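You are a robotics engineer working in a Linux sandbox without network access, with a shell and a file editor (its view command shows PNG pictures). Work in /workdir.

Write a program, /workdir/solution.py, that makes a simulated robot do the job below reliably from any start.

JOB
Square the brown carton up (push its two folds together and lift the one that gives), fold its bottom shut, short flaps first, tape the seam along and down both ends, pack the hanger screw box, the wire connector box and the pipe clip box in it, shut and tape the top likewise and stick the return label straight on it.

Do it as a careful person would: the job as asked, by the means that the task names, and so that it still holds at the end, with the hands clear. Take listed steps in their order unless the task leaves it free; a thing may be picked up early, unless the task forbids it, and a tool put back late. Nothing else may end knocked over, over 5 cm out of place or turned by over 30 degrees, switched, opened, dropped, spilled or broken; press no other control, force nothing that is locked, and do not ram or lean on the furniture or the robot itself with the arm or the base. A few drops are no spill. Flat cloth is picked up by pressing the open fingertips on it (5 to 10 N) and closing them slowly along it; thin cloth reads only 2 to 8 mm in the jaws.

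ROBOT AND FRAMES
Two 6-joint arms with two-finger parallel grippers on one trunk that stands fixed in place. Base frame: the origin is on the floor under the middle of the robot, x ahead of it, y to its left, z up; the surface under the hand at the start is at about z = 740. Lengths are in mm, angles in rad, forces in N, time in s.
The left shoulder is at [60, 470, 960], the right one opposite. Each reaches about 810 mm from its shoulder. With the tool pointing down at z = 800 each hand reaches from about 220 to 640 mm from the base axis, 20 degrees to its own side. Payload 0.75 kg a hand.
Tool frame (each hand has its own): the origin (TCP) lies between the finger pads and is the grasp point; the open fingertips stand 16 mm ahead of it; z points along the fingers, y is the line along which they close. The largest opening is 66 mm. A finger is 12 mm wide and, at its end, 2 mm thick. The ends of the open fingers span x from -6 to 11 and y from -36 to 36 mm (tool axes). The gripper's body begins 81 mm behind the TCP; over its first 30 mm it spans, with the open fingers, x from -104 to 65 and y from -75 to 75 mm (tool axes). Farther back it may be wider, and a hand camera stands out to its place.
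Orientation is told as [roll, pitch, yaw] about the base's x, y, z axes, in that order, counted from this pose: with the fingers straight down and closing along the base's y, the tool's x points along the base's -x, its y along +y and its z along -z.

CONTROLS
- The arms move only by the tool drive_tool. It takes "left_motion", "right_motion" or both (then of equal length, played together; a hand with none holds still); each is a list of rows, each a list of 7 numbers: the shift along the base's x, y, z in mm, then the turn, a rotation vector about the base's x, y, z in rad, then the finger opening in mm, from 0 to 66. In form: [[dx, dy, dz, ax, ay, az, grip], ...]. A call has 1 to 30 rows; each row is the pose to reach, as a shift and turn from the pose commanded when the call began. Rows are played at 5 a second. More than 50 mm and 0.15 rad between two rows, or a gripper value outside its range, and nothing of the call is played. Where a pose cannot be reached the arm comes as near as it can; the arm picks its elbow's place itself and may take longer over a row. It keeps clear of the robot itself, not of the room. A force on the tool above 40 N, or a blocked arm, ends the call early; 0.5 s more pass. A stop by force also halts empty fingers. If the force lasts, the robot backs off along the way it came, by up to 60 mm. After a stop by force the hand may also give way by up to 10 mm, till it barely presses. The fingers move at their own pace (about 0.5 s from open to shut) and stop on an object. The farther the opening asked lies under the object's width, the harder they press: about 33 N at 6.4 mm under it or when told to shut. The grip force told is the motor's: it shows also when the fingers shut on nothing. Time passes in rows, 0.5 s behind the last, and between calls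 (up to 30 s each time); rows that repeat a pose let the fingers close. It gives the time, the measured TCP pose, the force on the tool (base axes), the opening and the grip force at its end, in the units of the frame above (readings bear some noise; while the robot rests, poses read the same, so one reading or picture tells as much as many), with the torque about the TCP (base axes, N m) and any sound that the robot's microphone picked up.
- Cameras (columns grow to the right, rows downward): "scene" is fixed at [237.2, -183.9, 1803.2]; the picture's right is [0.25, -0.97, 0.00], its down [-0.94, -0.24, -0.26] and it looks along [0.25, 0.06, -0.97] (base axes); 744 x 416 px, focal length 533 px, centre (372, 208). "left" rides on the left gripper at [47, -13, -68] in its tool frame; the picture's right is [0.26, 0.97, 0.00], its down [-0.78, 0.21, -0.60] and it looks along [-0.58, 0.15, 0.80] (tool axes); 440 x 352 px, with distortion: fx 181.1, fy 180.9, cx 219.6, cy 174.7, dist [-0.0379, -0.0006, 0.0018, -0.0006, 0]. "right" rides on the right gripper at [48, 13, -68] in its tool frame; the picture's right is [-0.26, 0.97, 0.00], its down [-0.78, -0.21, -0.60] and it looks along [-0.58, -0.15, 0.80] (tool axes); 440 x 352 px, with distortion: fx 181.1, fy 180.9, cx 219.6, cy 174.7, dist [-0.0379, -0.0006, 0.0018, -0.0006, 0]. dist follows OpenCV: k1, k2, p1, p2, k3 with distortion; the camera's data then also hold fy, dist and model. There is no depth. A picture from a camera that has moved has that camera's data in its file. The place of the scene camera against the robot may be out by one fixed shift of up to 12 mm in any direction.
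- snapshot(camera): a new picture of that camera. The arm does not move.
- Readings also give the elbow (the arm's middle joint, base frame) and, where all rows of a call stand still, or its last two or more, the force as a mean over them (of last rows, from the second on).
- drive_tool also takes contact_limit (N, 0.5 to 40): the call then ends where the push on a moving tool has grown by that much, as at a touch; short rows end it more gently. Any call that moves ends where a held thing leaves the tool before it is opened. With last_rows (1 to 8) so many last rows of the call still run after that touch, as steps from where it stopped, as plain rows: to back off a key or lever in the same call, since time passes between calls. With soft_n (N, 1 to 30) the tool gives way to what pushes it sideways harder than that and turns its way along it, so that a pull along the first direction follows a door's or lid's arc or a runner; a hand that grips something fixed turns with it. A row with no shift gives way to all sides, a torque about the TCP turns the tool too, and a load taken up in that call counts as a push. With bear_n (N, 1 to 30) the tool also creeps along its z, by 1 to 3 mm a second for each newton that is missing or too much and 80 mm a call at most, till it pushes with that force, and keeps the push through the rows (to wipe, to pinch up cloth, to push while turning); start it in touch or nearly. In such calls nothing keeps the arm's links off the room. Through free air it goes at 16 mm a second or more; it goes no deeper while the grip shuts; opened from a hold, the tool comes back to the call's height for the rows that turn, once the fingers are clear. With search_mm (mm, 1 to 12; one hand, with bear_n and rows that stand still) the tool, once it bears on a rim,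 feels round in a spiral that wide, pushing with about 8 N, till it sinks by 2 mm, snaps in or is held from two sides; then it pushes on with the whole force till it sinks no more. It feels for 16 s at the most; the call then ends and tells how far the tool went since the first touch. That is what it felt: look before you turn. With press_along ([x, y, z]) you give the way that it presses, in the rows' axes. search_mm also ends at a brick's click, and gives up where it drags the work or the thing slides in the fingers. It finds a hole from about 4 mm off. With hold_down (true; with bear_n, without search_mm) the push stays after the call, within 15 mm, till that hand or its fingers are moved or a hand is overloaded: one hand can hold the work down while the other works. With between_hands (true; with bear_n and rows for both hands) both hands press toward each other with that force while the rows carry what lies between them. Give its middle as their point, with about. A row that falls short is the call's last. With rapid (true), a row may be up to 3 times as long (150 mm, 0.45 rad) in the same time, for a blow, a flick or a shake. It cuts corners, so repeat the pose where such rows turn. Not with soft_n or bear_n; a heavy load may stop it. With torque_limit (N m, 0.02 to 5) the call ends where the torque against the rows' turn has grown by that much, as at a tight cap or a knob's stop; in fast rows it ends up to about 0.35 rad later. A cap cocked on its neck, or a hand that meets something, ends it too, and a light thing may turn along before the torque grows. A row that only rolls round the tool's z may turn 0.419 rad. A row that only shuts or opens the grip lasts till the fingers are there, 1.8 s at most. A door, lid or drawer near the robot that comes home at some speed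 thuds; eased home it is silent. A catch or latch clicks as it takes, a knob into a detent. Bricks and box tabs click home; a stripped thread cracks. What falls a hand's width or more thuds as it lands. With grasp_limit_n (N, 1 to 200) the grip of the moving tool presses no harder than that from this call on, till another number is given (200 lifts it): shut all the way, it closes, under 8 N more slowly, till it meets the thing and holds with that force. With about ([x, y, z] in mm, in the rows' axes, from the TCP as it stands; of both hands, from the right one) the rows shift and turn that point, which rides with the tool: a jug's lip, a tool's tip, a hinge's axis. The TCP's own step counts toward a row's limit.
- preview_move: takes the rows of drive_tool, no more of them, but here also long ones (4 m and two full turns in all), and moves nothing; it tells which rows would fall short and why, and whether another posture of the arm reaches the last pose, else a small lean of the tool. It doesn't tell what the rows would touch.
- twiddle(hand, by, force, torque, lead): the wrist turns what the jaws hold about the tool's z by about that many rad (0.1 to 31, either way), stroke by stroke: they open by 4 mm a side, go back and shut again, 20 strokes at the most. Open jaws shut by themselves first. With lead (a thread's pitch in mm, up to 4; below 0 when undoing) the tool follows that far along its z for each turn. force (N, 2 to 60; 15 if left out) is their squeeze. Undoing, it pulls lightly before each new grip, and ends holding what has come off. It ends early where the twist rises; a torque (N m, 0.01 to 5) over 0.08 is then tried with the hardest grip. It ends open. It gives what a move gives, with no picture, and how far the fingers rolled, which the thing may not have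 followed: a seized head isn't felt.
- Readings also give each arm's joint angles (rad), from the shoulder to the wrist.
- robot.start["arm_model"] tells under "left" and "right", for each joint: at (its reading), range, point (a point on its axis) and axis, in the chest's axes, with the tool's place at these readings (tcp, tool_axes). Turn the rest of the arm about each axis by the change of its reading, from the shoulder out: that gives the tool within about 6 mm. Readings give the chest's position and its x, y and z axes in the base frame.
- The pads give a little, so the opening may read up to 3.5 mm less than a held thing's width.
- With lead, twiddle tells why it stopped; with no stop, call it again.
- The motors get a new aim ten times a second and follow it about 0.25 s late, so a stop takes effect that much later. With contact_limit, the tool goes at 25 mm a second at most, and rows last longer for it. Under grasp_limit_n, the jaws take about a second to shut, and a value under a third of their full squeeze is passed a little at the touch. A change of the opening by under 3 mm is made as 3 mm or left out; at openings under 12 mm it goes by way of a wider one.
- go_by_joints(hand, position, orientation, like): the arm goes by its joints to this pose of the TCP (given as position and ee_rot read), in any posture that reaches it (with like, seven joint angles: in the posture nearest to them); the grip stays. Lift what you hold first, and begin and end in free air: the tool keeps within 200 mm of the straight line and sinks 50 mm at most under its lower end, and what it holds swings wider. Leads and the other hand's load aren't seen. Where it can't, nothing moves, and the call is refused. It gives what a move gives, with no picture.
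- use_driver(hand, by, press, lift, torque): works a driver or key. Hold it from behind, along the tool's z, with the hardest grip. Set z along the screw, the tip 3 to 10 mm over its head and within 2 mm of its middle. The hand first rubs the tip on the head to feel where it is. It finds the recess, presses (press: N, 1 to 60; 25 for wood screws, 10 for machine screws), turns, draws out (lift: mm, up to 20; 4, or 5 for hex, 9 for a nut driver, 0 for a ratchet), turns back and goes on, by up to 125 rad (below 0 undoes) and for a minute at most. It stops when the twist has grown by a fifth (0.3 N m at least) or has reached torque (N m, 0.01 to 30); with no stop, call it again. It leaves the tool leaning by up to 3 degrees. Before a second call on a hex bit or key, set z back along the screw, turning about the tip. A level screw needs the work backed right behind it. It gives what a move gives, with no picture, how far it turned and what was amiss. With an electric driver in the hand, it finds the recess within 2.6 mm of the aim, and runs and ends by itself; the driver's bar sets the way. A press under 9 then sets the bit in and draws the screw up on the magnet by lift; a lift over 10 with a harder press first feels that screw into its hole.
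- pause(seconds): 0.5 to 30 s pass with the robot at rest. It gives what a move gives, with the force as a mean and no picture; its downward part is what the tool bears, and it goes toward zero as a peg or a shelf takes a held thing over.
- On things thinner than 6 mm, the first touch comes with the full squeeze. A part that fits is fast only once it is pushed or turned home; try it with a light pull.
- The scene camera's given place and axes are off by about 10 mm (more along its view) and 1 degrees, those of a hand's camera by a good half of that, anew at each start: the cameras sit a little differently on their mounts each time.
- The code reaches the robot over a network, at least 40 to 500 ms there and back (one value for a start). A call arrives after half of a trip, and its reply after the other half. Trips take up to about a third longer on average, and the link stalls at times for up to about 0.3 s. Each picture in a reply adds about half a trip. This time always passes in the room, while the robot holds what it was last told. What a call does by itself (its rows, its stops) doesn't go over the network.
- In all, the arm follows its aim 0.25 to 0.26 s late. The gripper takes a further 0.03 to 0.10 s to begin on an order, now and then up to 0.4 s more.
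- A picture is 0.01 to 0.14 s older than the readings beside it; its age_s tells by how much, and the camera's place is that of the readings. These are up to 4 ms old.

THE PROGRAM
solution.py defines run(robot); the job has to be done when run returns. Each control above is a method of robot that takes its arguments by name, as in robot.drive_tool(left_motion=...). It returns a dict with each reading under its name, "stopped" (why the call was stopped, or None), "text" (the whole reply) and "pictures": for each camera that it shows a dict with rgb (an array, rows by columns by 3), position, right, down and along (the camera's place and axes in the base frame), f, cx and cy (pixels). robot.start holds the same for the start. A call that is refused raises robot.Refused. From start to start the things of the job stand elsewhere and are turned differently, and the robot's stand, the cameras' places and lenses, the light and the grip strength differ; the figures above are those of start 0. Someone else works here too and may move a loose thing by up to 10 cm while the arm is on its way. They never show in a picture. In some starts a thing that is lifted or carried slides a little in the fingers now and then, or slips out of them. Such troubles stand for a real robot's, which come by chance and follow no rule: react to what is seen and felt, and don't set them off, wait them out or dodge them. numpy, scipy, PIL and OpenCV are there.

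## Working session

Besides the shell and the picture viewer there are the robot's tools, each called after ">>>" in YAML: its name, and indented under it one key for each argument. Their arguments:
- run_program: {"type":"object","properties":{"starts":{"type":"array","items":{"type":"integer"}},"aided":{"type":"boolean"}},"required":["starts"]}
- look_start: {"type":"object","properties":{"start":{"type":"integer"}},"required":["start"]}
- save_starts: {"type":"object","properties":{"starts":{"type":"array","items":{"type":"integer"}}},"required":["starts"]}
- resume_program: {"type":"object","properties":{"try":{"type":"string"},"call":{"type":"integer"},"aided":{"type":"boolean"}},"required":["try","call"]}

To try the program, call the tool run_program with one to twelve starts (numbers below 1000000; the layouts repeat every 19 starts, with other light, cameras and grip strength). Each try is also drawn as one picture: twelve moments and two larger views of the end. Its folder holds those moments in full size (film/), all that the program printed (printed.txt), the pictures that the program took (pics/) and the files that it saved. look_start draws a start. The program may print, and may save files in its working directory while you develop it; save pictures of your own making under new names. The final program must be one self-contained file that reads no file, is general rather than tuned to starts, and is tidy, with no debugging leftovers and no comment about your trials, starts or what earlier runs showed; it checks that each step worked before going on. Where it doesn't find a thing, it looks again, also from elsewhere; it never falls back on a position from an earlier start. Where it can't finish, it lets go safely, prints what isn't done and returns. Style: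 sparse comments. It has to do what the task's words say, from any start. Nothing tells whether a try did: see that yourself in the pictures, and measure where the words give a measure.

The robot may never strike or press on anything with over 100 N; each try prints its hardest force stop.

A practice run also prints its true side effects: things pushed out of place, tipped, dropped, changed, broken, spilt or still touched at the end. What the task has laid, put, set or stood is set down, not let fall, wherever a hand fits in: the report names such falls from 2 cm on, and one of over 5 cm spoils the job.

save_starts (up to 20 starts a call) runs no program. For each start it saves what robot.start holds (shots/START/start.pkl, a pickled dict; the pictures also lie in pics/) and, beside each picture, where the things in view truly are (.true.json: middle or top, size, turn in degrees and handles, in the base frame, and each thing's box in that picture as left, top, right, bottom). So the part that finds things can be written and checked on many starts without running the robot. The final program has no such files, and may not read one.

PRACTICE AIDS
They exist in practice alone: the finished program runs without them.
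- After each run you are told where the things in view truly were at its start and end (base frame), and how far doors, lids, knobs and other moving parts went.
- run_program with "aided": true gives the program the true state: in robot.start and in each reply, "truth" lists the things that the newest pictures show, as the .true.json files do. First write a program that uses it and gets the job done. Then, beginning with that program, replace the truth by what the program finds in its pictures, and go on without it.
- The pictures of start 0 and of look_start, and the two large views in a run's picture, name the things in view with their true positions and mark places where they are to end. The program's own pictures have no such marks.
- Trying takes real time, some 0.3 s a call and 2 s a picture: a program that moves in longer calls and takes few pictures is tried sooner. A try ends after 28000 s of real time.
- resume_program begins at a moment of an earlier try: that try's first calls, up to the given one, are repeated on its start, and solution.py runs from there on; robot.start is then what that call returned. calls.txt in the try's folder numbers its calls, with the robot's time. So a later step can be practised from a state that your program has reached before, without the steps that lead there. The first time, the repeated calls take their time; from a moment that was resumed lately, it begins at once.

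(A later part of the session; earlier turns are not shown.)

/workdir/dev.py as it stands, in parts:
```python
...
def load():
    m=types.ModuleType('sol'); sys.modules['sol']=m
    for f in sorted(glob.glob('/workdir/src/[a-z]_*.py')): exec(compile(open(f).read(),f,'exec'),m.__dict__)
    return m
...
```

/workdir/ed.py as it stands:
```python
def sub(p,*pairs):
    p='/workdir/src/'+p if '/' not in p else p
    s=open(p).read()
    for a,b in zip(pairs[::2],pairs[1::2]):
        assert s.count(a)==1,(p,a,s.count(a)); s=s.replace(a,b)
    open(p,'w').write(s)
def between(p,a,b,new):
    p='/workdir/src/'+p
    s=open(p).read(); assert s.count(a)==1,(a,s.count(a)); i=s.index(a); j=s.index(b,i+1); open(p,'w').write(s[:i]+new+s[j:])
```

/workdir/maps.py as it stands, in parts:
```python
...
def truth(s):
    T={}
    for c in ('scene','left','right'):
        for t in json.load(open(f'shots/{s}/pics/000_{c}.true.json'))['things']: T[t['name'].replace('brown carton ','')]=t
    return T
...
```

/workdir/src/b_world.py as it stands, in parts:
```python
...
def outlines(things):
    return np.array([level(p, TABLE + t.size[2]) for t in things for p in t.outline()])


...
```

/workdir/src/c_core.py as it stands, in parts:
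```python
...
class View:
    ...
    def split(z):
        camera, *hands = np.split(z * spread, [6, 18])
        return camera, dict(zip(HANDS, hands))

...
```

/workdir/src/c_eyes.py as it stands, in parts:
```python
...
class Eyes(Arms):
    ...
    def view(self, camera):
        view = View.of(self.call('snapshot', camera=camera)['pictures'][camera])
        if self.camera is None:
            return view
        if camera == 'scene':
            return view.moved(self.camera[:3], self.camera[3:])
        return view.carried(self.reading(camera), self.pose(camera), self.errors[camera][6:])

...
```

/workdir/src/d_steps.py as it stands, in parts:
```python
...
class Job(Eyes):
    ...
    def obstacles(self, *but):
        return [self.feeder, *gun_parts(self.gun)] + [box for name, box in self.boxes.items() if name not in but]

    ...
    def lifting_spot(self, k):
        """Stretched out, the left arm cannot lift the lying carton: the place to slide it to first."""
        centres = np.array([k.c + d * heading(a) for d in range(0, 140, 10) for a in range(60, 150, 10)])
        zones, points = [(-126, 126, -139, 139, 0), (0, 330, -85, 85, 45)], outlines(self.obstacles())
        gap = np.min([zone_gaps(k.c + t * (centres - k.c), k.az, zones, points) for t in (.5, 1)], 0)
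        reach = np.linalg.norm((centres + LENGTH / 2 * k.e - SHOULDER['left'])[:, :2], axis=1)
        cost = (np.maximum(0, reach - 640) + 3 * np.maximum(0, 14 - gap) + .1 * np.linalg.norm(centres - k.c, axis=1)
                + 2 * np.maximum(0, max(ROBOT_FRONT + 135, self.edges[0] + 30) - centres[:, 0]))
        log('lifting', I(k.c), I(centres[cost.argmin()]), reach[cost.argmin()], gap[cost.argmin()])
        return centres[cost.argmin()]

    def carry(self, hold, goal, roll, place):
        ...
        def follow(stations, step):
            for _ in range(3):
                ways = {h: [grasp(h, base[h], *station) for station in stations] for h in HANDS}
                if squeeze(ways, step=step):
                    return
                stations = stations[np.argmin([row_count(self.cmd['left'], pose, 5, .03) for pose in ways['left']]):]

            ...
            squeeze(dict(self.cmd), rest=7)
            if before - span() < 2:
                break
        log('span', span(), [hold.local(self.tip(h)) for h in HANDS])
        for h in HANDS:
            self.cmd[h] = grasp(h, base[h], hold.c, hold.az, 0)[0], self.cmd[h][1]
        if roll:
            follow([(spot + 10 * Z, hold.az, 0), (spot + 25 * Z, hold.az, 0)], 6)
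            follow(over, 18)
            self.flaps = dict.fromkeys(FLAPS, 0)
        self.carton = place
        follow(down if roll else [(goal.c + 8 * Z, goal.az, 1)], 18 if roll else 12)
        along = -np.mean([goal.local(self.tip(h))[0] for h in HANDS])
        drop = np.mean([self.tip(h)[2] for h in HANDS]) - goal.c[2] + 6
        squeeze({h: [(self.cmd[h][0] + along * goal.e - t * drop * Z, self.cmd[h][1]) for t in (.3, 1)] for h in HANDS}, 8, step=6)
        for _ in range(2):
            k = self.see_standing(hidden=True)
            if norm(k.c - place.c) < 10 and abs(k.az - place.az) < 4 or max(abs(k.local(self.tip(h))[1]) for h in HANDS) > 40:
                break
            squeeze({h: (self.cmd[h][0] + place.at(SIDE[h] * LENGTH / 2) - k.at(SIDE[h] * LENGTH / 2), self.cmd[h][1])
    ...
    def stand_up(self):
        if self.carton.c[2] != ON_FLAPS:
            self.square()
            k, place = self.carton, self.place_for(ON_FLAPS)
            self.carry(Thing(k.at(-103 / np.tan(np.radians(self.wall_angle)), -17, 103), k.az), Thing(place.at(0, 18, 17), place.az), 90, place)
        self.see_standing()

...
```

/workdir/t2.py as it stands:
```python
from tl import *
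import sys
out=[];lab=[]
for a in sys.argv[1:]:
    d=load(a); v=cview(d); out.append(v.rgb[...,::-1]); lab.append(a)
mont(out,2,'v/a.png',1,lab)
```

View /workdir/v/a.png

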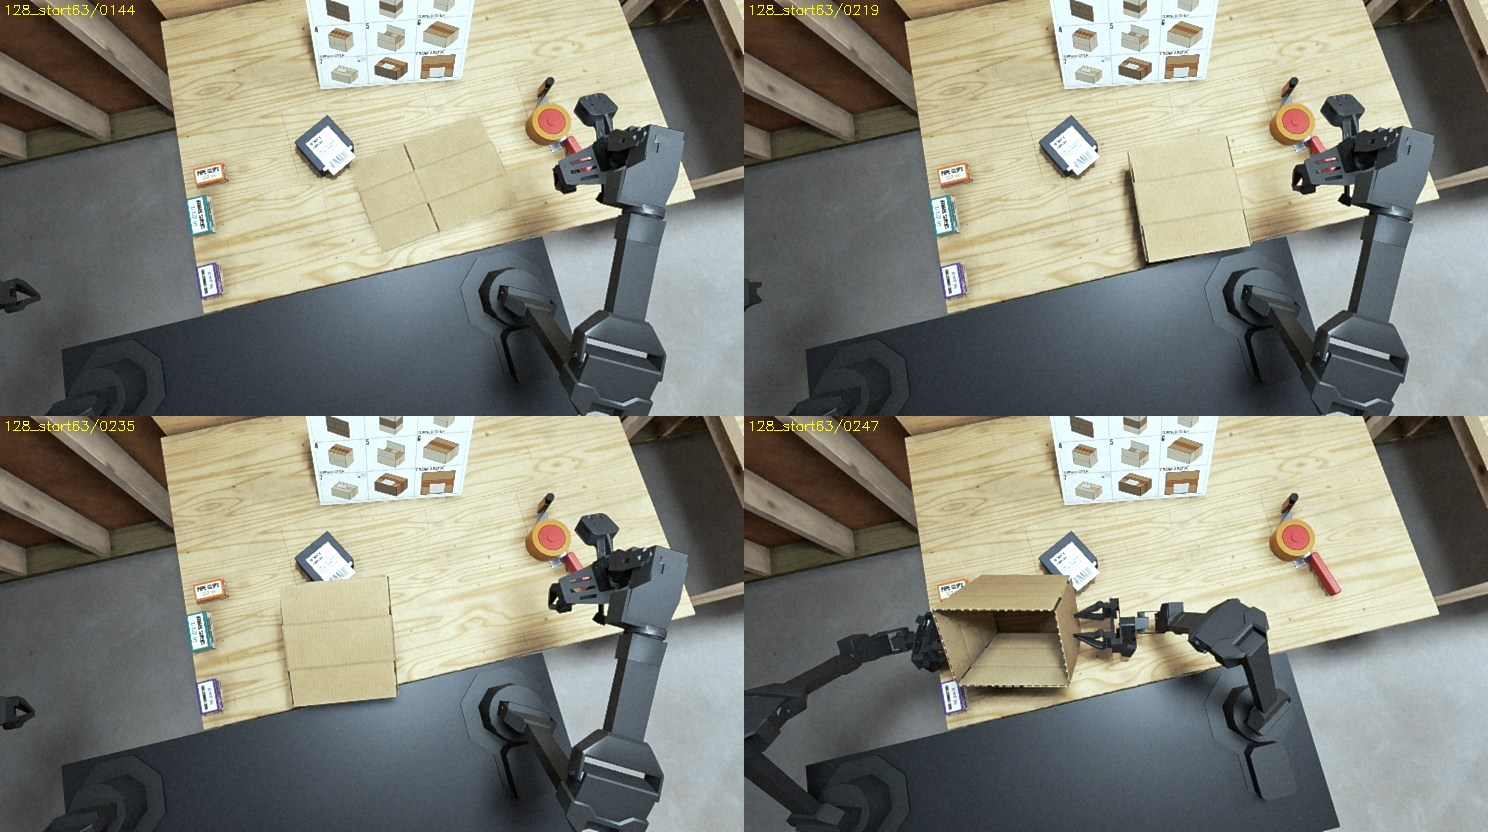

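```bash
cd /workdir && cat > fake.py <<'E'
"""fake.py RUN FROM_CALL AT_CALL 'python on d' : a state for a moment at which both arms are home"""
import sys,glob,pickle,dev,numpy as np
S=dev.load(); globals().update(S.__dict__)
run,a,b=sys.argv[1:4]
f=glob.glob(f'runs/{run}/st_{a}_*.pkl')[0]; d=pickle.load(open(f,'rb')); d['n']=int(b)
exec(sys.argv[4])
clock=[l.split()[1] for l in open(f'runs/{run}/calls.txt') if l.split()[0]==b][0]
pickle.dump(d,open(f'runs/{run}/st_{b}_{clock}_290_260.pkl','wb')); open('resume.txt','w').write(run.split('start')[1]); print(clock)
E
python3 fake.py 128_start63 143 219 "d['carton']=Thing((318,-361,744),85); d['wall_angle']=89"; cat > cfg.py <<'E'
exec(open('/workdir/aided.py').read())
def main(s):
    go=s.go
    def go2(ways,**o):
        if 'between_hands' in o and isinstance(ways['left'],list) and len(ways['left'])>2:
            for i in range(len(ways['left'])):
                r=go({h:w[i] for h,w in ways.items()},**o); s.view('scene'); log('   T',[(n,I(s.truth[n]['centre'])) for n in s.seen if 'flap' in n and 'bottom' in n])
            return r
        return go(ways,**o)
    s.go=go2
    try: s.stand_up()
    except Failed as e: log(e)
    del s.go
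E
```

```text
442.7
```

>>> resume_program:
  try: "128_start63"
  call: 219
  aided: true

```text
start 63: the program ran to its end; ended at 478 s after 21 calls; force stops 1, the hardest at 40 N; side effects: rt carton back top is still touched; picture: runs/129_start63/film.png
truly, at the start (base frame, mm): brown carton middle [380.0, -304.0, 742.0], turned -82.0 degrees; hanger screw box middle [245.0, -114.0, 760.0], turned 113.0 degrees; brown carton inside top [336.0, -310.0, 828.0], turned -82.0 degrees; wire connector box middle [346.0, -65.0, 760.0], turned -73.0 degrees; pipe clip box middle [414.0, 110.0, 758.0], turned -59.0 degrees; return label middle [526.0, -131.0, 815.0], turned -62.0 degrees; brown carton left bottom flap middle [287.0, -281.0, 749.0], turned to 0.0 degrees (shut 90.0, open 0.0); brown carton back wall middle [403.0, -472.0, 752.0], turned to 178.0 degrees (shut 90.0, open 0.0); brown carton left wall middle [376.0, -269.0, 749.0], turned to 2.0 degrees (shut 90.0, open 0.0); brown carton back bottom flap middle [310.0, -484.0, 752.0], turned to 0.0 degrees (shut 90.0, open 0.0); label feeder middle [548.0, -118.0, 777.0], turned -62.0 degrees; brown carton back top flap middle [496.0, -460.0, 752.0], turned to 0.0 degrees (shut 90.0, open 0.0); brown carton front bottom flap middle [287.0, -316.0, 742.0], turned to 0.0 degrees (shut 90.0, open 0.0); brown carton left top flap middle [465.0, -257.0, 749.0], turned to 0.0 degrees (shut 90.0, open 0.0); brown carton front top flap middle [473.0, -291.0, 742.0], turned to 0.0 degrees (shut 90.0, open 0.0); red tape gun middle [439.0, -676.0, 769.0], turned 13.0 degrees
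truly, at the end (base frame, mm): brown carton middle [353.0, -125.0, 779.0], turned -96.0 degrees; hanger screw box middle [440.0, 259.0, 760.0], turned -179.0 degrees; brown carton inside top [283.0, -118.0, 847.0], turned -96.0 degrees; wire connector box middle [263.0, 260.0, 760.0], turned 1.0 degrees; pipe clip box middle [550.0, 215.0, 758.0], turned -89.0 degrees; return label middle [526.0, -131.0, 815.0], turned -62.0 degrees; brown carton back top flap middle [387.0, -133.0, 972.0], turned to 2.3 degrees (shut 90.0, open 0.0); brown carton back wall middle [298.0, -123.0, 944.0], turned to 90.7 degrees (shut 90.0, open 0.0); brown carton right top flap middle [397.0, -255.0, 887.0], turned to 0.0 degrees (shut 90.0, open 0.0); brown carton left wall middle [339.0, -3.0, 864.0], turned to 89.3 degrees (shut 90.0, open 0.0); brown carton right wall middle [312.0, -245.0, 860.0], turned to 89.3 degrees (shut 90.0, open 0.0); brown carton back bottom flap middle [210.0, -113.0, 914.0], turned to 0.4 degrees (shut 90.0, open 0.0); brown carton left bottom flap middle [254.0, 7.0, 835.0], turned to 0.3 degrees (shut 90.0, open 0.0); brown carton right bottom flap middle [227.0, -235.0, 831.0], turned to 0.0 degrees (shut 90.0, open 0.0); brown carton front top flap middle [441.0, -135.0, 810.0], turned to 2.4 degrees (shut 90.0, open 0.0); brown carton front bottom flap middle [263.0, -114.0, 753.0], turned to 5.1 degrees (shut 90.0, open 0.0)
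truly, parts that move: brown carton left bottom flap turns from 90 (shut) to 0 (open) degrees: 0 at the start, 0 to 0.3 on the way, 0.3 at the end; brown carton back wall turns from 90 (shut) to 0 (open) degrees: 178 at the start, 45 to 178 on the way, 90.7 at the end; brown carton left wall turns from 90 (shut) to 0 (open) degrees: 2 at the start, 2 to 135 on the way, 89.3 at the end; brown carton back bottom flap turns from 90 (shut) to 0 (open) degrees: 0 at the start, 0 to 0.4 on the way, 0.4 at the end; brown carton back top flap turns from 90 (shut) to 0 (open) degrees: 0 at the start, 0 to 2.3 on the way, 2.3 at the end; brown carton front bottom flap turns from 90 (shut) to 0 (open) degrees: 0 at the start, 0 to 5.1 on the way, 5.1 at the end; brown carton left top flap turns from 90 (shut) to 0 (open) degrees: 0 at the start, -0.1 to 17.9 on the way, 4.1 at the end; brown carton front top flap turns from 90 (shut) to 0 (open) degrees: 0 at the start, -1.6 to 2.4 on the way, 2.4 at the end
```

```bash
cd /workdir && cut -c1-175 runs/129_start63/log.txt | sed -n '11,40p' | sed 's/ bottom flap//g'; ls runs/129_start63/p/*.png | tr '\n' ' '; python3 t2.py $(ls runs/129_start63/p/*.png | sed -n '2p;3p;4p;5p' | sed -E 's|runs/(.*)/p/([0-9]+).*|\1/\2|')
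```

```text
#228 L(315,-217,848) lag(0,0,0) F(-3,7,5) g60 R(292,-501,848) lag(-1,-2,-1) F(4,-8,-8) g60 bear10 {'left hand out of reach, approached as far as the arm can': 'row 1 (row 1: j
#229 L(315,-217,848) lag(-1,0,0) F(-9,19,6) g60 R(293,-499,849) lag(-1,-2,-0) F(3,-9,-9) g60 bear10 {'left hand out of reach, approached as far as the arm can': 'row 1 (row 1:
span 251.0 [array([128.7,   1.7,   0.7]), array([-122.3,    4.2,    1.4])]
#230 L(361,-133,845) lag(-18,-3,28) F(12,-3,-14) g60 R(331,-413,874) lag(-14,-2,-2) F(1,-17,-8) g60 bear10
#231 L(375,-134,953) lag(-35,-3,35) F(2,13,-11) g61 R(334,-411,989) lag(-10,-5,-7) F(-0,-16,-5) g60 bear10
   T [('left', '(304,-143,942)'), ('right', '(265,-382,974)'), ('back', '(286,-258,1045)'), ('front', '(276,-266,872)')]
#233 L(347,15,985) lag(-4,-1,3) F(9,-8,-7) g60 R(314,-264,988) lag(-11,0,-1) F(8,-1,-6) g60 bear10
   T [('left', '(254,7,835)'), ('right', '(226,-235,835)'), ('back', '(209,-113,916)')]
#235 L(339,1,989) lag(8,13,-2) F(-6,6,1) g60 R(316,-244,991) lag(-7,-19,-4) F(-5,-2,-2) g60 bear10
   T [('left', '(254,7,835)'), ('right', '(226,-235,835)'), ('back', '(209,-113,916)'), ('front', '(263,-114,753)')]
#237 L(333,-19,989) lag(13,33,-2) F(-7,7,2) g60 R(322,-225,995) lag(-13,-39,-8) F(-7,-4,3) g60 bear10
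   T [('back', '(209,-113,916)'), ('left', '(254,7,835)'), ('right', '(226,-235,835)'), ('front', '(263,-114,753)')]
#239 L(341,-27,1001) lag(6,41,-14) F(-6,15,10) g58 R(338,-221,1005) lag(-28,-43,-18) F(-7,-12,12) g58 bear10
   T [('back', '(210,-113,914)'), ('left', '(254,7,835)'), ('right', '(227,-235,831)'), ('front', '(263,-114,753)')]
the carton slipped from the hands
== end @call 240 pics 45 clock 477 real 47 cpu 3
runs/129_start63/p/0220_scene.png runs/129_start63/p/0232_scene.png runs/129_start63/p/0234_scene.png runs/129_start63/p/0236_scene.png runs/129_start63/p/0238_scene.png runs/129_start63/p/0240_scene.png 
```

```bash
cd /workdir && python3 -c "
import cv2,numpy as np
a=[cv2.resize(cv2.imread(f'runs/129_start63/p/{n}_scene.png')[60:330,150:600],None,fx=1.7,fy=1.7,interpolation=cv2.INTER_CUBIC) for n in ('0232','0234')]
cv2.imwrite('v/b.png',np.hstack(a))"; grep -i 'slip\|thud\|heard' runs/129_start63/log.txt runs/128_start63/log.txt | cut -c1-60,140-220 | head
```

```text
runs/129_start63/log.txt:the carton slipped from the hands
runs/128_start63/log.txt:Trouble: the carton slipped from th
```

View /workdir/v/b.png

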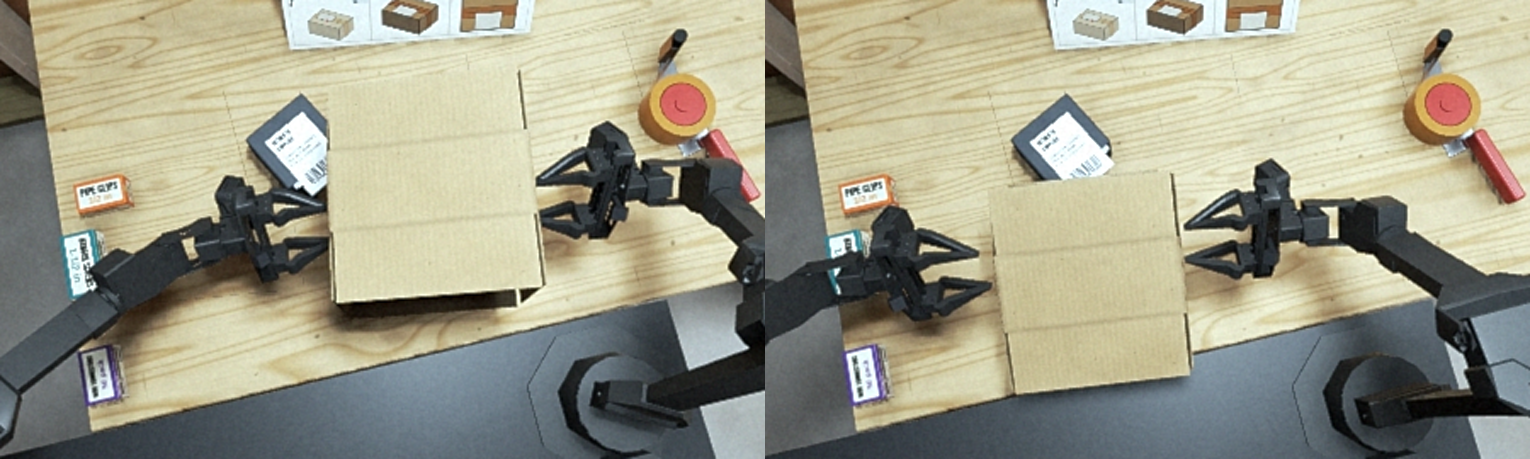

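```bash
cd /workdir && cat > /tmp/e1.py <<'E'
from ed import *
sub('d_steps.py',"follow(over, 18)","follow(over, 9)","else [(goal.c + 8 * Z, goal.az, 1)], 18 if roll else 12)","else [(goal.c + 8 * Z, goal.az, 1)], 10)")
E
PYTHONPATH=.:$PYTHONPATH python3 /tmp/e1.py; cat > cfg.py <<'E'
exec(open('/workdir/aided.py').read())
def main(s):
    try: s.stand_up()
    except Failed as e: log(e)
E
```

```text
(no output)
```

>>> resume_program:
  try: "128_start63"
  call: 219
  aided: true

```text
start 63: the program ran to its end; ended at 482 s after 15 calls; force stops 2, the hardest at 40 N; side effects: rt carton back is still touched; picture: runs/130_start63/film.png
truly, at the start (base frame, mm): brown carton middle [380.0, -304.0, 742.0], turned -82.0 degrees; hanger screw box middle [245.0, -114.0, 760.0], turned 113.0 degrees; brown carton inside top [336.0, -310.0, 828.0], turned -82.0 degrees; wire connector box middle [346.0, -65.0, 760.0], turned -73.0 degrees; pipe clip box middle [414.0, 110.0, 758.0], turned -59.0 degrees; return label middle [526.0, -131.0, 815.0], turned -62.0 degrees; brown carton left bottom flap middle [287.0, -281.0, 749.0], turned to 0.0 degrees (shut 90.0, open 0.0); brown carton back wall middle [403.0, -472.0, 752.0], turned to 178.0 degrees (shut 90.0, open 0.0); brown carton left wall middle [376.0, -269.0, 749.0], turned to 2.0 degrees (shut 90.0, open 0.0); brown carton back bottom flap middle [310.0, -484.0, 752.0], turned to 0.0 degrees (shut 90.0, open 0.0); label feeder middle [548.0, -118.0, 777.0], turned -62.0 degrees; brown carton back top flap middle [496.0, -460.0, 752.0], turned to 0.0 degrees (shut 90.0, open 0.0); brown carton front bottom flap middle [287.0, -316.0, 742.0], turned to 0.0 degrees (shut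 90.0, open 0.0); brown carton left top flap middle [465.0, -257.0, 749.0], turned to 0.0 degrees (shut 90.0, open 0.0); brown carton front top flap middle [473.0, -291.0, 742.0], turned to 0.0 degrees (shut 90.0, open 0.0); red tape gun middle [439.0, -676.0, 769.0], turned 13.0 degrees
truly, at the end (base frame, mm): hanger screw box middle [440.0, 259.0, 760.0], turned -179.0 degrees; wire connector box middle [263.0, 260.0, 760.0], turned 1.0 degrees; pipe clip box middle [550.0, 215.0, 758.0], turned -89.0 degrees; return label middle [526.0, -131.0, 815.0], turned -62.0 degrees; brown carton left bottom flap middle [217.0, -243.0, 821.0], turned to 0.2 degrees (shut 90.0, open 0.0); brown carton back wall middle [307.0, -330.0, 901.0], turned to 65.9 degrees (shut 90.0, open 0.0); brown carton back top flap middle [400.0, -330.0, 901.0], turned to -0.7 degrees (shut 90.0, open 0.0); brown carton back bottom flap middle [213.0, -330.0, 900.0], turned to 0.3 degrees (shut 90.0, open 0.0); label feeder middle [548.0, -118.0, 777.0], turned -62.0 degrees; brown carton right wall middle [307.0, -487.0, 822.0], turned to 114.1 degrees (shut 90.0, open 0.0); brown carton right top flap middle [397.0, -487.0, 822.0], turned to -0.2 degrees (shut 90.0, open 0.0); brown carton right bottom flap middle [217.0, -487.0, 822.0], turned to 0.1 degrees (shut 90.0, open 0.0)
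truly, parts that move: brown carton left bottom flap turns from 90 (shut) to 0 (open) degrees: 0 at the start, 0 to 0.2 on the way, 0.2 at the end; brown carton back wall turns from 90 (shut) to 0 (open) degrees: 178 at the start, 65.9 to 178 on the way, 65.9 at the end; brown carton left wall turns from 90 (shut) to 0 (open) degrees: 2 at the start, 2 to 114.1 on the way, 114.1 at the end; brown carton back bottom flap turns from 90 (shut) to 0 (open) degrees: 0 at the start, 0 to 0.3 on the way, 0.3 at the end; brown carton back top flap turns from 90 (shut) to 0 (open) degrees: 0 at the start, -0.7 to 0.3 on the way, -0.7 at the end; brown carton front bottom flap turns from 90 (shut) to 0 (open) degrees: 0 at the start, 0 to 1 on the way, 1 at the end; brown carton left top flap turns from 90 (shut) to 0 (open) degrees: 0 at the start, -0.1 to 17.5 on the way, 3.5 at the end; brown carton front top flap turns from 90 (shut) to 0 (open) degrees: 0 at the start, 0 to 0 on the way, 0 at the end
```

```bash
cd /workdir && cut -c1-125 runs/130_start63/log.txt | sed -n '13,40p'
```

```text
span 251.1 [array([128.1,   1.7,   1.1]), array([-122.9,    4.9,    1.5])]
#230 L(361,-133,848) lag(-17,-3,25) F(12,-3,-14) g60 R(331,-413,873) lag(-14,-2,-1) F(1,-18,-8) g60 bear10
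#231 L(375,-136,903) lag(-35,141,86) F(-1,3,-1) g60 R(334,-401,991) lag(-26,128,-8) F(-6,3,2) g60 bear10 !!stopped in row 15 
#232 L(391,-133,910) lag(-48,146,79) F(-5,8,-0) g60 R(335,-402,987) lag(-32,137,1) F(-4,2,-1) g60 bear10 !!stopped in row 14 
#233 L(326,-67,978) lag(19,80,11) F(7,-9,-5) g60 R(333,-191,995) lag(-29,-75,-7) F(0,-1,-0) g60 bear10
#234 L(305,-116,978) lag(41,130,9) F(-7,10,4) g60 R(351,-137,1007) lag(-41,-127,-20) F(-7,-4,3) g60 bear10
the carton slipped from the hands
== end @call 234 pics 40 clock 482 real 41 cpu 2
```

```bash
cd /workdir && cat > /tmp/e1.py <<'E'
from ed import *
sub('d_steps.py',"zones, points = [(-126, 126, -139, 139, 0), (0, 330, -85, 85, 45)], outlines(self.obstacles())",
"zones, points = [(-126, 126, -122, 180, 0), (0, 330, -85, 105, 45)], outlines(self.obstacles())",
"+ 2 * np.maximum(0, max(ROBOT_FRONT + 135, self.edges[0] + 30) - centres[:, 0]))","+ 2 * np.maximum(0, max(ROBOT_FRONT + 110, self.edges[0] + 13) - centres[:, 0]))",
"3 * np.maximum(0, 14 - gap)","4 * np.maximum(0, 22 - gap)")
E
PYTHONPATH=.:$PYTHONPATH python3 /tmp/e1.py; grep -h '^lifting' runs/128_*/log.txt runs/127_*/log.txt
```

```text
lifting (360,-184,847) (360,-184,847) 609.0 69.5
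lifting (360,-277,847) (340,-221,847) 631.9 72.6
lifting (352,-286,847) (341,-227,847) 636.5 70.5
lifting (354,-79,847) (354,-79,847) 517.8 68.4
lifting (301,-361,847) (332,-277,847) 687.7 6.7
lifting (291,-110,847) (313,18,847) 429.9 11.6
lifting (312,-312,847) (327,-223,847) 628.8 15.7
lifting (346,-322,847) (366,-214,847) 637.2 14.9
lifting (359,-154,847) (359,-154,847) 583.6 38.5
lifting (328,-293,847) (328,-223,847) 632.8 11.3
lifting (341,-221,847) (341,-221,847) 637.4 84.5
lifting (354,-292,847) (342,-223,847) 636.9 21.6
lifting (348,-137,847) (358,-120,847) 554.3 65.0
lifting (345,-191,847) (345,-191,847) 614.4 60.2
lifting (372,-200,847) (372,-200,847) 628.7 47.0
lifting (362,-295,847) (338,-229,847) 638.0 63.4
lifting (343,-308,847) (329,-229,847) 634.5 12.8
lifting (388,-301,847) (357,-217,847) 634.5 15.1
lifting (345,-247,847) (338,-228,847) 639.1 33.2
lifting (348,-224,847) (348,-224,847) 639.9 82.2
lifting (345,-287,847) (335,-228,847) 638.4 10.4
lifting (355,-143,847) (355,-143,847) 574.1 69.7
lifting (355,-211,847) (355,-211,847) 627.0 40.0
```

```bash
cd /workdir; cat cfg.py; cat resume.txt; wc -l src/*.py; cat sm.sh; cat aided.py | head -120
```

```text
exec(open('/workdir/aided.py').read())
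def main(s):
    try: s.stand_up()
    except Failed as e: log(e)
63   301 src/a_base.py
   152 src/b_world.py
   535 src/c_core.py
   162 src/c_eyes.py
  1085 src/d_steps.py
     9 src/e_run.py
  2244 total
#!/bin/bash
# sm.sh N: step summary of all starts of a run
for r in $(ls -d /workdir/runs/$1_start* | sort -V); do echo -n "${r##*/}: "; grep '^== [0-9e]\|Trouble\|GAVE\|ALL DONE\|^Some\|^The ' $r/log.txt | sed -E 's/^== ([0-9]|end) .*@call ([0-9]+).*/[\1@\2]/; s/Trouble: //' | tr '\n' ' ' | cut -c1-${2:-600}; echo; done
class Aided(Job):
    """Own perception throughout; the truth, where there is one, is only logged."""
    watch=0
    def snap(s,c): return s.view(c)
    def has(s,n): return n in getattr(s,'seen',())
    def tstand(s):
        T={n:s.truth[n] for n in s.seen}; g=s.carton; cs=[]
        for n,t in T.items():
            if n.endswith('flap') and n.split()[0] in('front','back') and 'axis' in t and abs(t['axis'][2])<.2:
                pv=vec(*t['pivot']); az=wrap(azimuth(t['axis'])-90,180)+90; f=heading(az-90); cs.append((pv-np.sign((pv-g.c)@f)*87*f,az))
        if not cs: return None,{}
        k=Thing(level(np.mean([c for c,_ in cs],0),g.c[2]),np.mean([a for _,a in cs])); ang={}
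        for n in FLAPS:
            m=f"{n} {'bottom' if g.c[2]>850 else 'top'} flap"
            if m in T:
                d=k.local(vec(*T[m]['pivot'])); ang[('left' if d[0]>0 else 'right') if n in('left','right') else ('back' if d[1]>0 else 'front')]=T[m]['now']
        return k,ang
    def shear(s): T=s.truth; return [T[k]['now'] if k!='back wall' else 180-T[k]['now'] for k in ('left wall','right wall','back wall') if s.has(k)][:1]
    def see_standing(s,*free,**kw):
        g=s.carton
        try: super().see_standing(*free,**kw)
        finally:
            k=s.carton; t,ang=s.tstand()
            log('  standing',I(k.c),'%.0f'%k.az,'moved',I((k.c-g.c)[:2]),'err',I([*(k.c-t.c)[:2],k.az-t.az]) if t else '?',' '.join(f"{n[0]}{'*'*(n in free)}{s.flaps[n]:.0f}/{ang.get(n,np.nan):.0f}".replace('/nan','') for n in FLAPS),s.shear())
        return k
    def see_lying(s,wide=True):
        try: super().see_lying(wide)
        finally:
            k=s.carton; t=s.truth['inside'] if s.has('inside') else None
            log('  lying',I(k.c),'%.0f'%k.az,'ang %.0f'%s.wall_angle,s.shear(),'err',I([*(k.c-vec(*t['top'])-45*heading(t['yaw']+90))[:2],wrap(k.az-t['yaw']-180)]) if t else '?')
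        return k
    def survey(s):
        super().survey(); log('  edges',I(s.edges),'carton',I(s.carton.c),'%.0f'%s.carton.az,'label',I(s.label.c),'%.0f'%s.label.az,'gun',I(s.gun.c),'%.0f'%s.gun.az,[I(b.c[:2]) for b in s.boxes.values()])
    def tgun(s,hand):
        t=s.truth['red tape gun']; c=vec(*t['centre']); h=vec(*t['handles'][0]); a=unit(c-h); R=s.pose(hand)[1]
        w=unit(np.cross(a,-SIDE[hand]*R[:,1])); u=turn(w,-10.3)@a; return h,np.stack([u,np.cross(w,u),w],1)
    def gst(s,tag,hand):
        txt=''
        if s.watch and s.truth:
            s.snap('scene'); k=s.tstand()[0]
            if s.has('red tape gun'):
                k=s.tk=k or getattr(s,'tk',s.carton); o,A=s.tgun(hand); txt=f"true {I(k.local(o+A@ROLLER_AT)*(SIDE[hand],1,1))} slope {np.degrees(np.arctan2(-A[2,0],-SIDE[hand]*A[:,0]@k.e)):.0f} carton {I([*s.carton.local(k.c)[:2],k.az-s.carton.az])}"
        log('  ',str((tuple(round(x) for x in tag[0]),tag[1])),'est',I(s.roller(hand)),txt,'g%.0f'%s.opening(hand),*(('holder',I(s.carton.local(s.tip(HANDS[hand=='left']))),I(s.carton.axes@s.force(HANDS[hand=='left'])),'F',I(s.carton.axes@s.force(hand))) if s.watch else ()))
    def gpose(s,hand):
        if not(s.watch and s.truth): return
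        s.snap('right')
        if s.has('red tape gun'):
            o,A=s.tgun(hand); R=s.pose(hand)[1]; log('   gun',hand,'true lean %.0f'%np.degrees(np.arctan2(A[:,0]@R[:,0],A[:,0]@R[:,2])),'off',I((o-s.tip(hand))@A),'held',I(s.held),'g%.0f'%s.opening(hand))
    def lab(s,tag):
        if not(s.watch and s.truth): return
        s.snap('scene'); k=s.tstand()[0] or s.carton
        if s.has('return label'): t=s.truth['return label']; log('  ',tag,I(k.local(vec(*t['centre']))),'yaw',round(wrap(t['yaw']+90-k.az,180)),'tilt',t['tilt'],s.sounds); s.sounds.clear()
def whole(job,first=0,last=99):
    for i,(words,*step) in list(enumerate(job.steps()))[first:last]:
        job.mark(f'{i} {words}')
        if not job.persist(*step): log('GAVE UP'); job.give_up(); return
    log('ALL DONE')
```

```bash
cd /workdir; grep -n "    def \|^def \|^class " src/d_steps.py; sed -n 330,520p src/d_steps.py
```

```text
10:class Job(Eyes):
11:    def __init__(self, robot):
17:    def withdraw(self, **ways):
23:    def persist(self, step, *args):
36:    def give_up(self):
44:    def holds(self, hand):
47:    def check_load(self):
52:    def release(self):
71:    def obstacles(self, *but):
76:    def box_grasp(self, hand, name, packing=False, box=None):
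96:    def pick_box(self, hand, name, packing=0):
126:    def put_box(self, hand, name, place):
144:    def free_spot(self, name, cost, awkward=lambda box: 0):
163:    def work_gap(self, box):
167:    def parking(self, box):
172:    def footprint(self):
176:    def shove(self, name):
203:    def park(self, name):
205:        def handover(box):
208:        def awkward(box):
226:    def make_room(self):
236:    def clear_table(self):
247:    def drag_flat(self, k, goal, e):
268:    def better_place(self, k, gain):
272:        def cost(place):
275:        def room(place):
288:    def stops(self, k):
290:        def poses(skew, roll):
294:        def awkward(way):
302:    def expect_lying(self, k, tolerance):
306:    def lift_fold(self, k, angle, stop, force):
339:    def on_wall(self, hinge, angle, radius):
343:    def overbend(self, R):
366:    def square(self):
384:    def lifting_spot(self, k):
395:    def carry(self, hold, goal, roll, place):
407:        def grasp(h, style, c, az, t, gap=0):
415:        def strain(h, style):
423:        def span():
426:        def squeeze(ways, force=10, **options):
432:        def follow(stations, step):
480:    def place_for(self, height):
484:    def stand_up(self):
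491:    def turn_over(self):
497:    def slide(self, place):
504:    def line_up(self, *free):
506:        def excess(k):
520:    def fold_short(self):
526:        def at(h, a):
553:    def pinch_flap(self, flap):
563:    def swing_flap(self, flap, along=68):
570:        def at(a):
591:    def hold_flap(self, flap):
600:    def straddle(self, side):
619:    def shut(self):
645:    def seal(self):
670:    def spread_flap(self):
678:        def at(a):
696:    def pack_box(self, name):
715:        def at(e, f, z):
738:    def hover_over_gun(self):
749:    def grip_gun(self, along):
755:    def take_gun(self):
769:    def let_hang(self, hand, along, *cameras):
779:    def gun_pose(self, hand, place, slope):
792:    def roller(self, hand, pose=None):
796:    def lay_strip(self, hand):
800:        def roll(*stations, step=8):
807:        def hover(along, up, slope):
858:    def pass_gun(self, giver, taker):
890:    def hold_carton(self, hand):
898:    def let_go(self, hand):
902:    def put_gun_back(self):
913:        def at(slope, lean):
928:    def slide_gun(self, place):
940:    def tape(self, bare):
971:    def take_label(self, hand, skew, roll):
987:    def lay_label(self, hand, grasp):
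993:        def tips(e, up):
1035:    def dab_label(self, label):
1052:    def stick_label(self):
1081:    def steps(self):
            self.press('right', 5, cos(angle) * k.e - sin(angle) * Z)
        for a in np.linspace(angle, 92, 6)[1:]:
            radius = norm(k.local(self.tip('right'))[::2] - k.local(hinge)[::2])
            if not 135 < radius < 192:
                self.go({'right': start}, step=12)
                raise Failed('the fold did not give')
            self.go({'right': self.on_wall(hinge, a, np.clip(radius, 155, 180))}, step=12, bear_n=7,
                    press_along=list(cos(a) * k.e - sin(a) * Z))

    def on_wall(self, hinge, angle, radius):
        k = self.carton
        return tip_at(hinge + radius * (sin(angle) * Z - cos(angle) * k.e), aim(k.az, np.interp(angle, (20, 90), (42, 20))))

    def overbend(self, R):
        """Lean the walls far past upright, as the creases spring back: the right fingertips push on until they slide onto the top."""
        k, lag = self.carton, level(self.cmd['left'][0] - self.pose('left')[0], 0)
        self.wall_angle = 90
        self.go({'left': tip_at(self.tip('left') + lag + 52 * Z, R)}, step=10)
        for gap, height in (222, 166), (194, 159), (160, 159):
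            ahead = (self.tip('left') - self.tip('right')) @ k.e - gap
            self.shift('right', np.clip(ahead, 0, 45) * k.e + (TABLE + height - self.tip('right')[2]) * Z, step=7)
            log('    ', k.local(self.tip('right')), k.local(self.tip('left')))
        self.press('right', 8, tries=1, hold_down=True)
        self.withdraw(left=100 * k.e + 110 * Z)
        self.sync('right')
        last = 180 - np.degrees(np.arcsin(np.clip((self.tip('right')[2] - TABLE - 8) / WIDTH, .7, 1)))
        for a, force in ((last + 134) / 2, 13), (134, 10), (118, 3), (102, 1):
            way = (WIDTH + 5) * ((sin(a) - sin(last)) * Z - (cos(a) - cos(last)) * k.e)
            self.shift('right', way * (1 if a > last else (.5, .5, 1)), step=10, bear_n=force, press_along=[0, 0, -1])
            log('    ', last, a, k.local(self.tip('right')))
            if a == 134:
                self.press('right', 12, tries=1)
                self.wait(1)
            last = a
        self.withdraw(right=100 * Z - 25 * k.e)

    def square(self):
        force = 11
        for attempt in range(8):
            k = self.see_lying()
            if self.wall_angle > 74:
                return
            move = attempt < 5 and self.better_place(k, 80 * (1 + attempt) if self.wall_angle < 20 else 2000)
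            if move:
                self.drag_flat(k, *move)
            else:
                low, high = self.stops(k)
                self.lift_fold(k, self.wall_angle, low, force)
                self.overbend(high[1])
                force = min(force + 4, 20)
        raise Failed('the carton would not square up')

    # ---- carrying

    def lifting_spot(self, k):
        """Stretched out, the left arm cannot lift the lying carton: the place to slide it to first."""
        centres = np.array([k.c + d * heading(a) for d in range(0, 140, 10) for a in range(60, 150, 10)])
        zones, points = [(-126, 126, -122, 180, 0), (0, 330, -85, 105, 45)], outlines(self.obstacles())
        gap = np.min([zone_gaps(k.c + t * (centres - k.c), k.az, zones, points) for t in (.5, 1)], 0)
        reach = np.linalg.norm((centres + LENGTH / 2 * k.e - SHOULDER['left'])[:, :2], axis=1)
        cost = (np.maximum(0, reach - 640) + 4 * np.maximum(0, 22 - gap) + .1 * np.linalg.norm(centres - k.c, axis=1)
                + 2 * np.maximum(0, max(ROBOT_FRONT + 110, self.edges[0] + 13) - centres[:, 0]))
        log('lifting', I(k.c), I(centres[cost.argmin()]), reach[cost.argmin()], gap[cost.argmin()])
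        return centres[cost.argmin()]

    def carry(self, hold, goal, roll, place):
        """Take the carton between the fingertips at hold, roll it about its length and stand it at place."""
        top = max(hold.c[2], goal.c[2]) + 95
        spot = self.lifting_spot(hold) if roll == 90 else hold.c
        # Squeezing, the arms give way forward; and the carton comes down well clear of what stands behind its place.
        goal = Thing(goal.c - (11 if roll < 180 else 17) * X, goal.az)
        clear = goal.c - np.clip(45 - zone_gaps(place.c[None], place.az, [FOOT], outlines([self.feeder]))[0], 0, 32) * X
        middle = level((spot + clear) / 2 - 8 * X, top)
        over = [(level(spot, top), hold.az, 0)]
        over += [(middle, (hold.az + goal.az) / 2, t) for t in np.linspace(0, 1, 2 + int(roll // 45))]
        down = [(c, goal.az, 1) for c in (level(clear, top), clear + 34 * Z, goal.c + 24 * Z, goal.c + 18 * Z)]

        def grasp(h, style, c, az, t, gap=0):
            twist, steep = style
            tilt = np.interp(c[2] if roll else hold.c[2], (811, 823, 845), (72, 76, 90))
            if steep:
                tilt = min(tilt, np.interp(c[2] if roll else 0, (top - 70, top), (58, 90)))
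            R = aim(az + 90 + 90 * SIDE[h], tilt, twist - SIDE[h] * roll * t)
            return tip_at(c + SIDE[h] * (LENGTH / 2 + CARD + gap) * heading(az), R)

        def strain(h, style):
            ends = [[(k.c + up * Z, k.az, t, gap) for up, gap in ((150, 60), (30, 60), (0, 30), (0, 0))] for t, k in enumerate((hold, goal))]
            poses = [grasp(h, style, *s) for s in ends[0] + over * (roll > 0) + ends[1][::-1]]
            q = np.array([joints(h, *pose)[5] for pose in poses])
            gap = min(hand_gap(*pose, self.obstacles() + [TOP]) for pose in poses)
            wrist = abs(q).max() + 40 * max(0, abs(q).max() - 2.75) + 4 * abs(np.diff(q)).max() + (not roll) * style[0] / 70
            return wrist + .1 * max(0, 35 - gap) + .4 * max(0, 20 - gap) + 3 * style[1]

        def span():
            return norm(self.tip('left') - self.tip('right'))

        def squeeze(ways, force=10, **options):
            done = self.go(ways, bear_n=force * (1 if self.boxes else 1.5), between_hands=True, **options)
            if span() < LENGTH - 25:
                raise Failed('the carton slipped from the hands')
            return done

        def follow(stations, step):
            for _ in range(3):
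                ways = {h: [grasp(h, base[h], *station) for station in stations] for h in HANDS}
                if squeeze(ways, step=step):
                    return
                stations = stations[np.argmin([row_count(self.cmd['left'], pose, 5, .03) for pose in ways['left']]):]

        # Until it is taped the carton shears between two points, so open fingers lie along its walls; they also steer it best.
        loose = roll < 180
        twists = [a for a in range(0, 360, 15) if not loose or abs(sin(a - roll)) < .55] if roll else [0, 180]
        base = {h: min(itertools.product(twists, (False, roll != 90)), key=lambda style: strain(h, style)) for h in HANDS}
        log('base', base)
        self.jaws.update(left=60 * loose, right=60 * loose)
        first = {h: grasp(h, base[h], hold.c - 5 * Z * (not loose), hold.az, 0, 24 + 6 * loose) for h in HANDS}
        self.travel({h: [grasp(h, base[h], hold.c + 150 * Z, hold.az, 0, 60), grasp(h, base[h], hold.c + 30 * Z, hold.az, 0, 35)]
                     for h in HANDS})
        self.go(first, step=15)
        self.settle(first, 5)
        self.go({h: (self.cmd[h][0] - SIDE[h] * 20 * hold.e, self.cmd[h][1]) for h in HANDS}, step=6)
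        for _ in range(4):
            before = span()
            squeeze(dict(self.cmd), rest=7)
            if before - span() < 2:
                break
        log('span', span(), [hold.local(self.tip(h)) for h in HANDS])
        for h in HANDS:
            self.cmd[h] = grasp(h, base[h], hold.c, hold.az, 0)[0], self.cmd[h][1]
        if roll:
            follow([(spot + 10 * Z, hold.az, 0), (spot + 25 * Z, hold.az, 0)], 6)
            follow(over, 9)
            self.flaps = dict.fromkeys(FLAPS, 0)
        self.carton = place
        follow(down if roll else [(goal.c + 8 * Z, goal.az, 1)], 10)
        along = -np.mean([goal.local(self.tip(h))[0] for h in HANDS])
        drop = np.mean([self.tip(h)[2] for h in HANDS]) - goal.c[2] + 6
        squeeze({h: [(self.cmd[h][0] + along * goal.e - t * drop * Z, self.cmd[h][1]) for t in (.3, 1)] for h in HANDS}, 8, step=6)
        for _ in range(2):
            k = self.see_standing(hidden=True)
            if norm(k.c - place.c) < 10 and abs(k.az - place.az) < 4 or max(abs(k.local(self.tip(h))[1]) for h in HANDS) > 40:
                break
            squeeze({h: (self.cmd[h][0] + place.at(SIDE[h] * LENGTH / 2) - k.at(SIDE[h] * LENGTH / 2), self.cmd[h][1])
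                     for h in HANDS}, 8, step=5)
        squeeze(dict(self.cmd), 3, rest=3)
        # The lag of each arm is let out first, or the hand that leaves last would push the carton on.
        rest = {h: (level(self.pose(h)[0], self.cmd[h][0][2]), self.cmd[h][1]) for h in HANDS}
        self.go({h: [(p, R), (p + SIDE[h] * 50 * goal.e, R)] for h, (p, R) in rest.items()}, step=10)
        self.withdraw(**{h: SIDE[h] * 20 * goal.e + 160 * Z for h in HANDS})

    def place_for(self, height):
        place = plan_place(STAGES['bottom' if height == ON_FLAPS else 'top'], self.obstacles(), self.edges, self.carton)[1]
        return Thing(level(place.c, height), place.az)

    def stand_up(self):
        if self.carton.c[2] != ON_FLAPS:
            self.square()
            k, place = self.carton, self.place_for(ON_FLAPS)
            self.carry(Thing(k.at(-103 / np.tan(np.radians(self.wall_angle)), -17, 103), k.az), Thing(place.at(0, 18, 17), place.az), 90, place)
        self.see_standing()

    def turn_over(self):
        if self.carton.c[2] != ON_BOTTOM:
            k, place = self.see_standing(), self.place_for(ON_BOTTOM)
            self.carry(Thing(k.at(z=-18), k.az), Thing(place.at(z=18), place.az), 180, place)
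        self.see_standing()

    def slide(self, place):
        k, up = self.carton, 30 if self.carton.c[2] == ON_BOTTOM else 17
        place = Thing(level(place.c, k.c[2]), place.az)
        self.carry(Thing(k.at(z=up), k.az), Thing(place.at(z=up), place.az), 0, place)
        log('SLIDE from', I(k.c), round(k.az), 'to', I(place.c), place.az)
        return self.see_standing()

    def line_up(self, *free):
        """Look at the standing carton and slide it back if it has left its place."""
        def excess(k):
            scene = STAGES['bottom' if k.c[2] == ON_FLAPS else 'top'], self.obstacles(), self.edges, k
            return place_costs(*scene, level(k.c, 0)[None], k.az)[0] - plan_place(*scene)[0] + (k.az - place.az) ** 2

        k = self.see_standing(*free)
        place = self.place_for(k.c[2])
        log('excess', excess(k), I(place.c), place.az)
        if excess(k) > self.tolerated + 250:
            k = self.slide(place)
            self.tolerated = min(excess(k), 300)
        return k

    # ---- flaps

    def fold_short(self):
```

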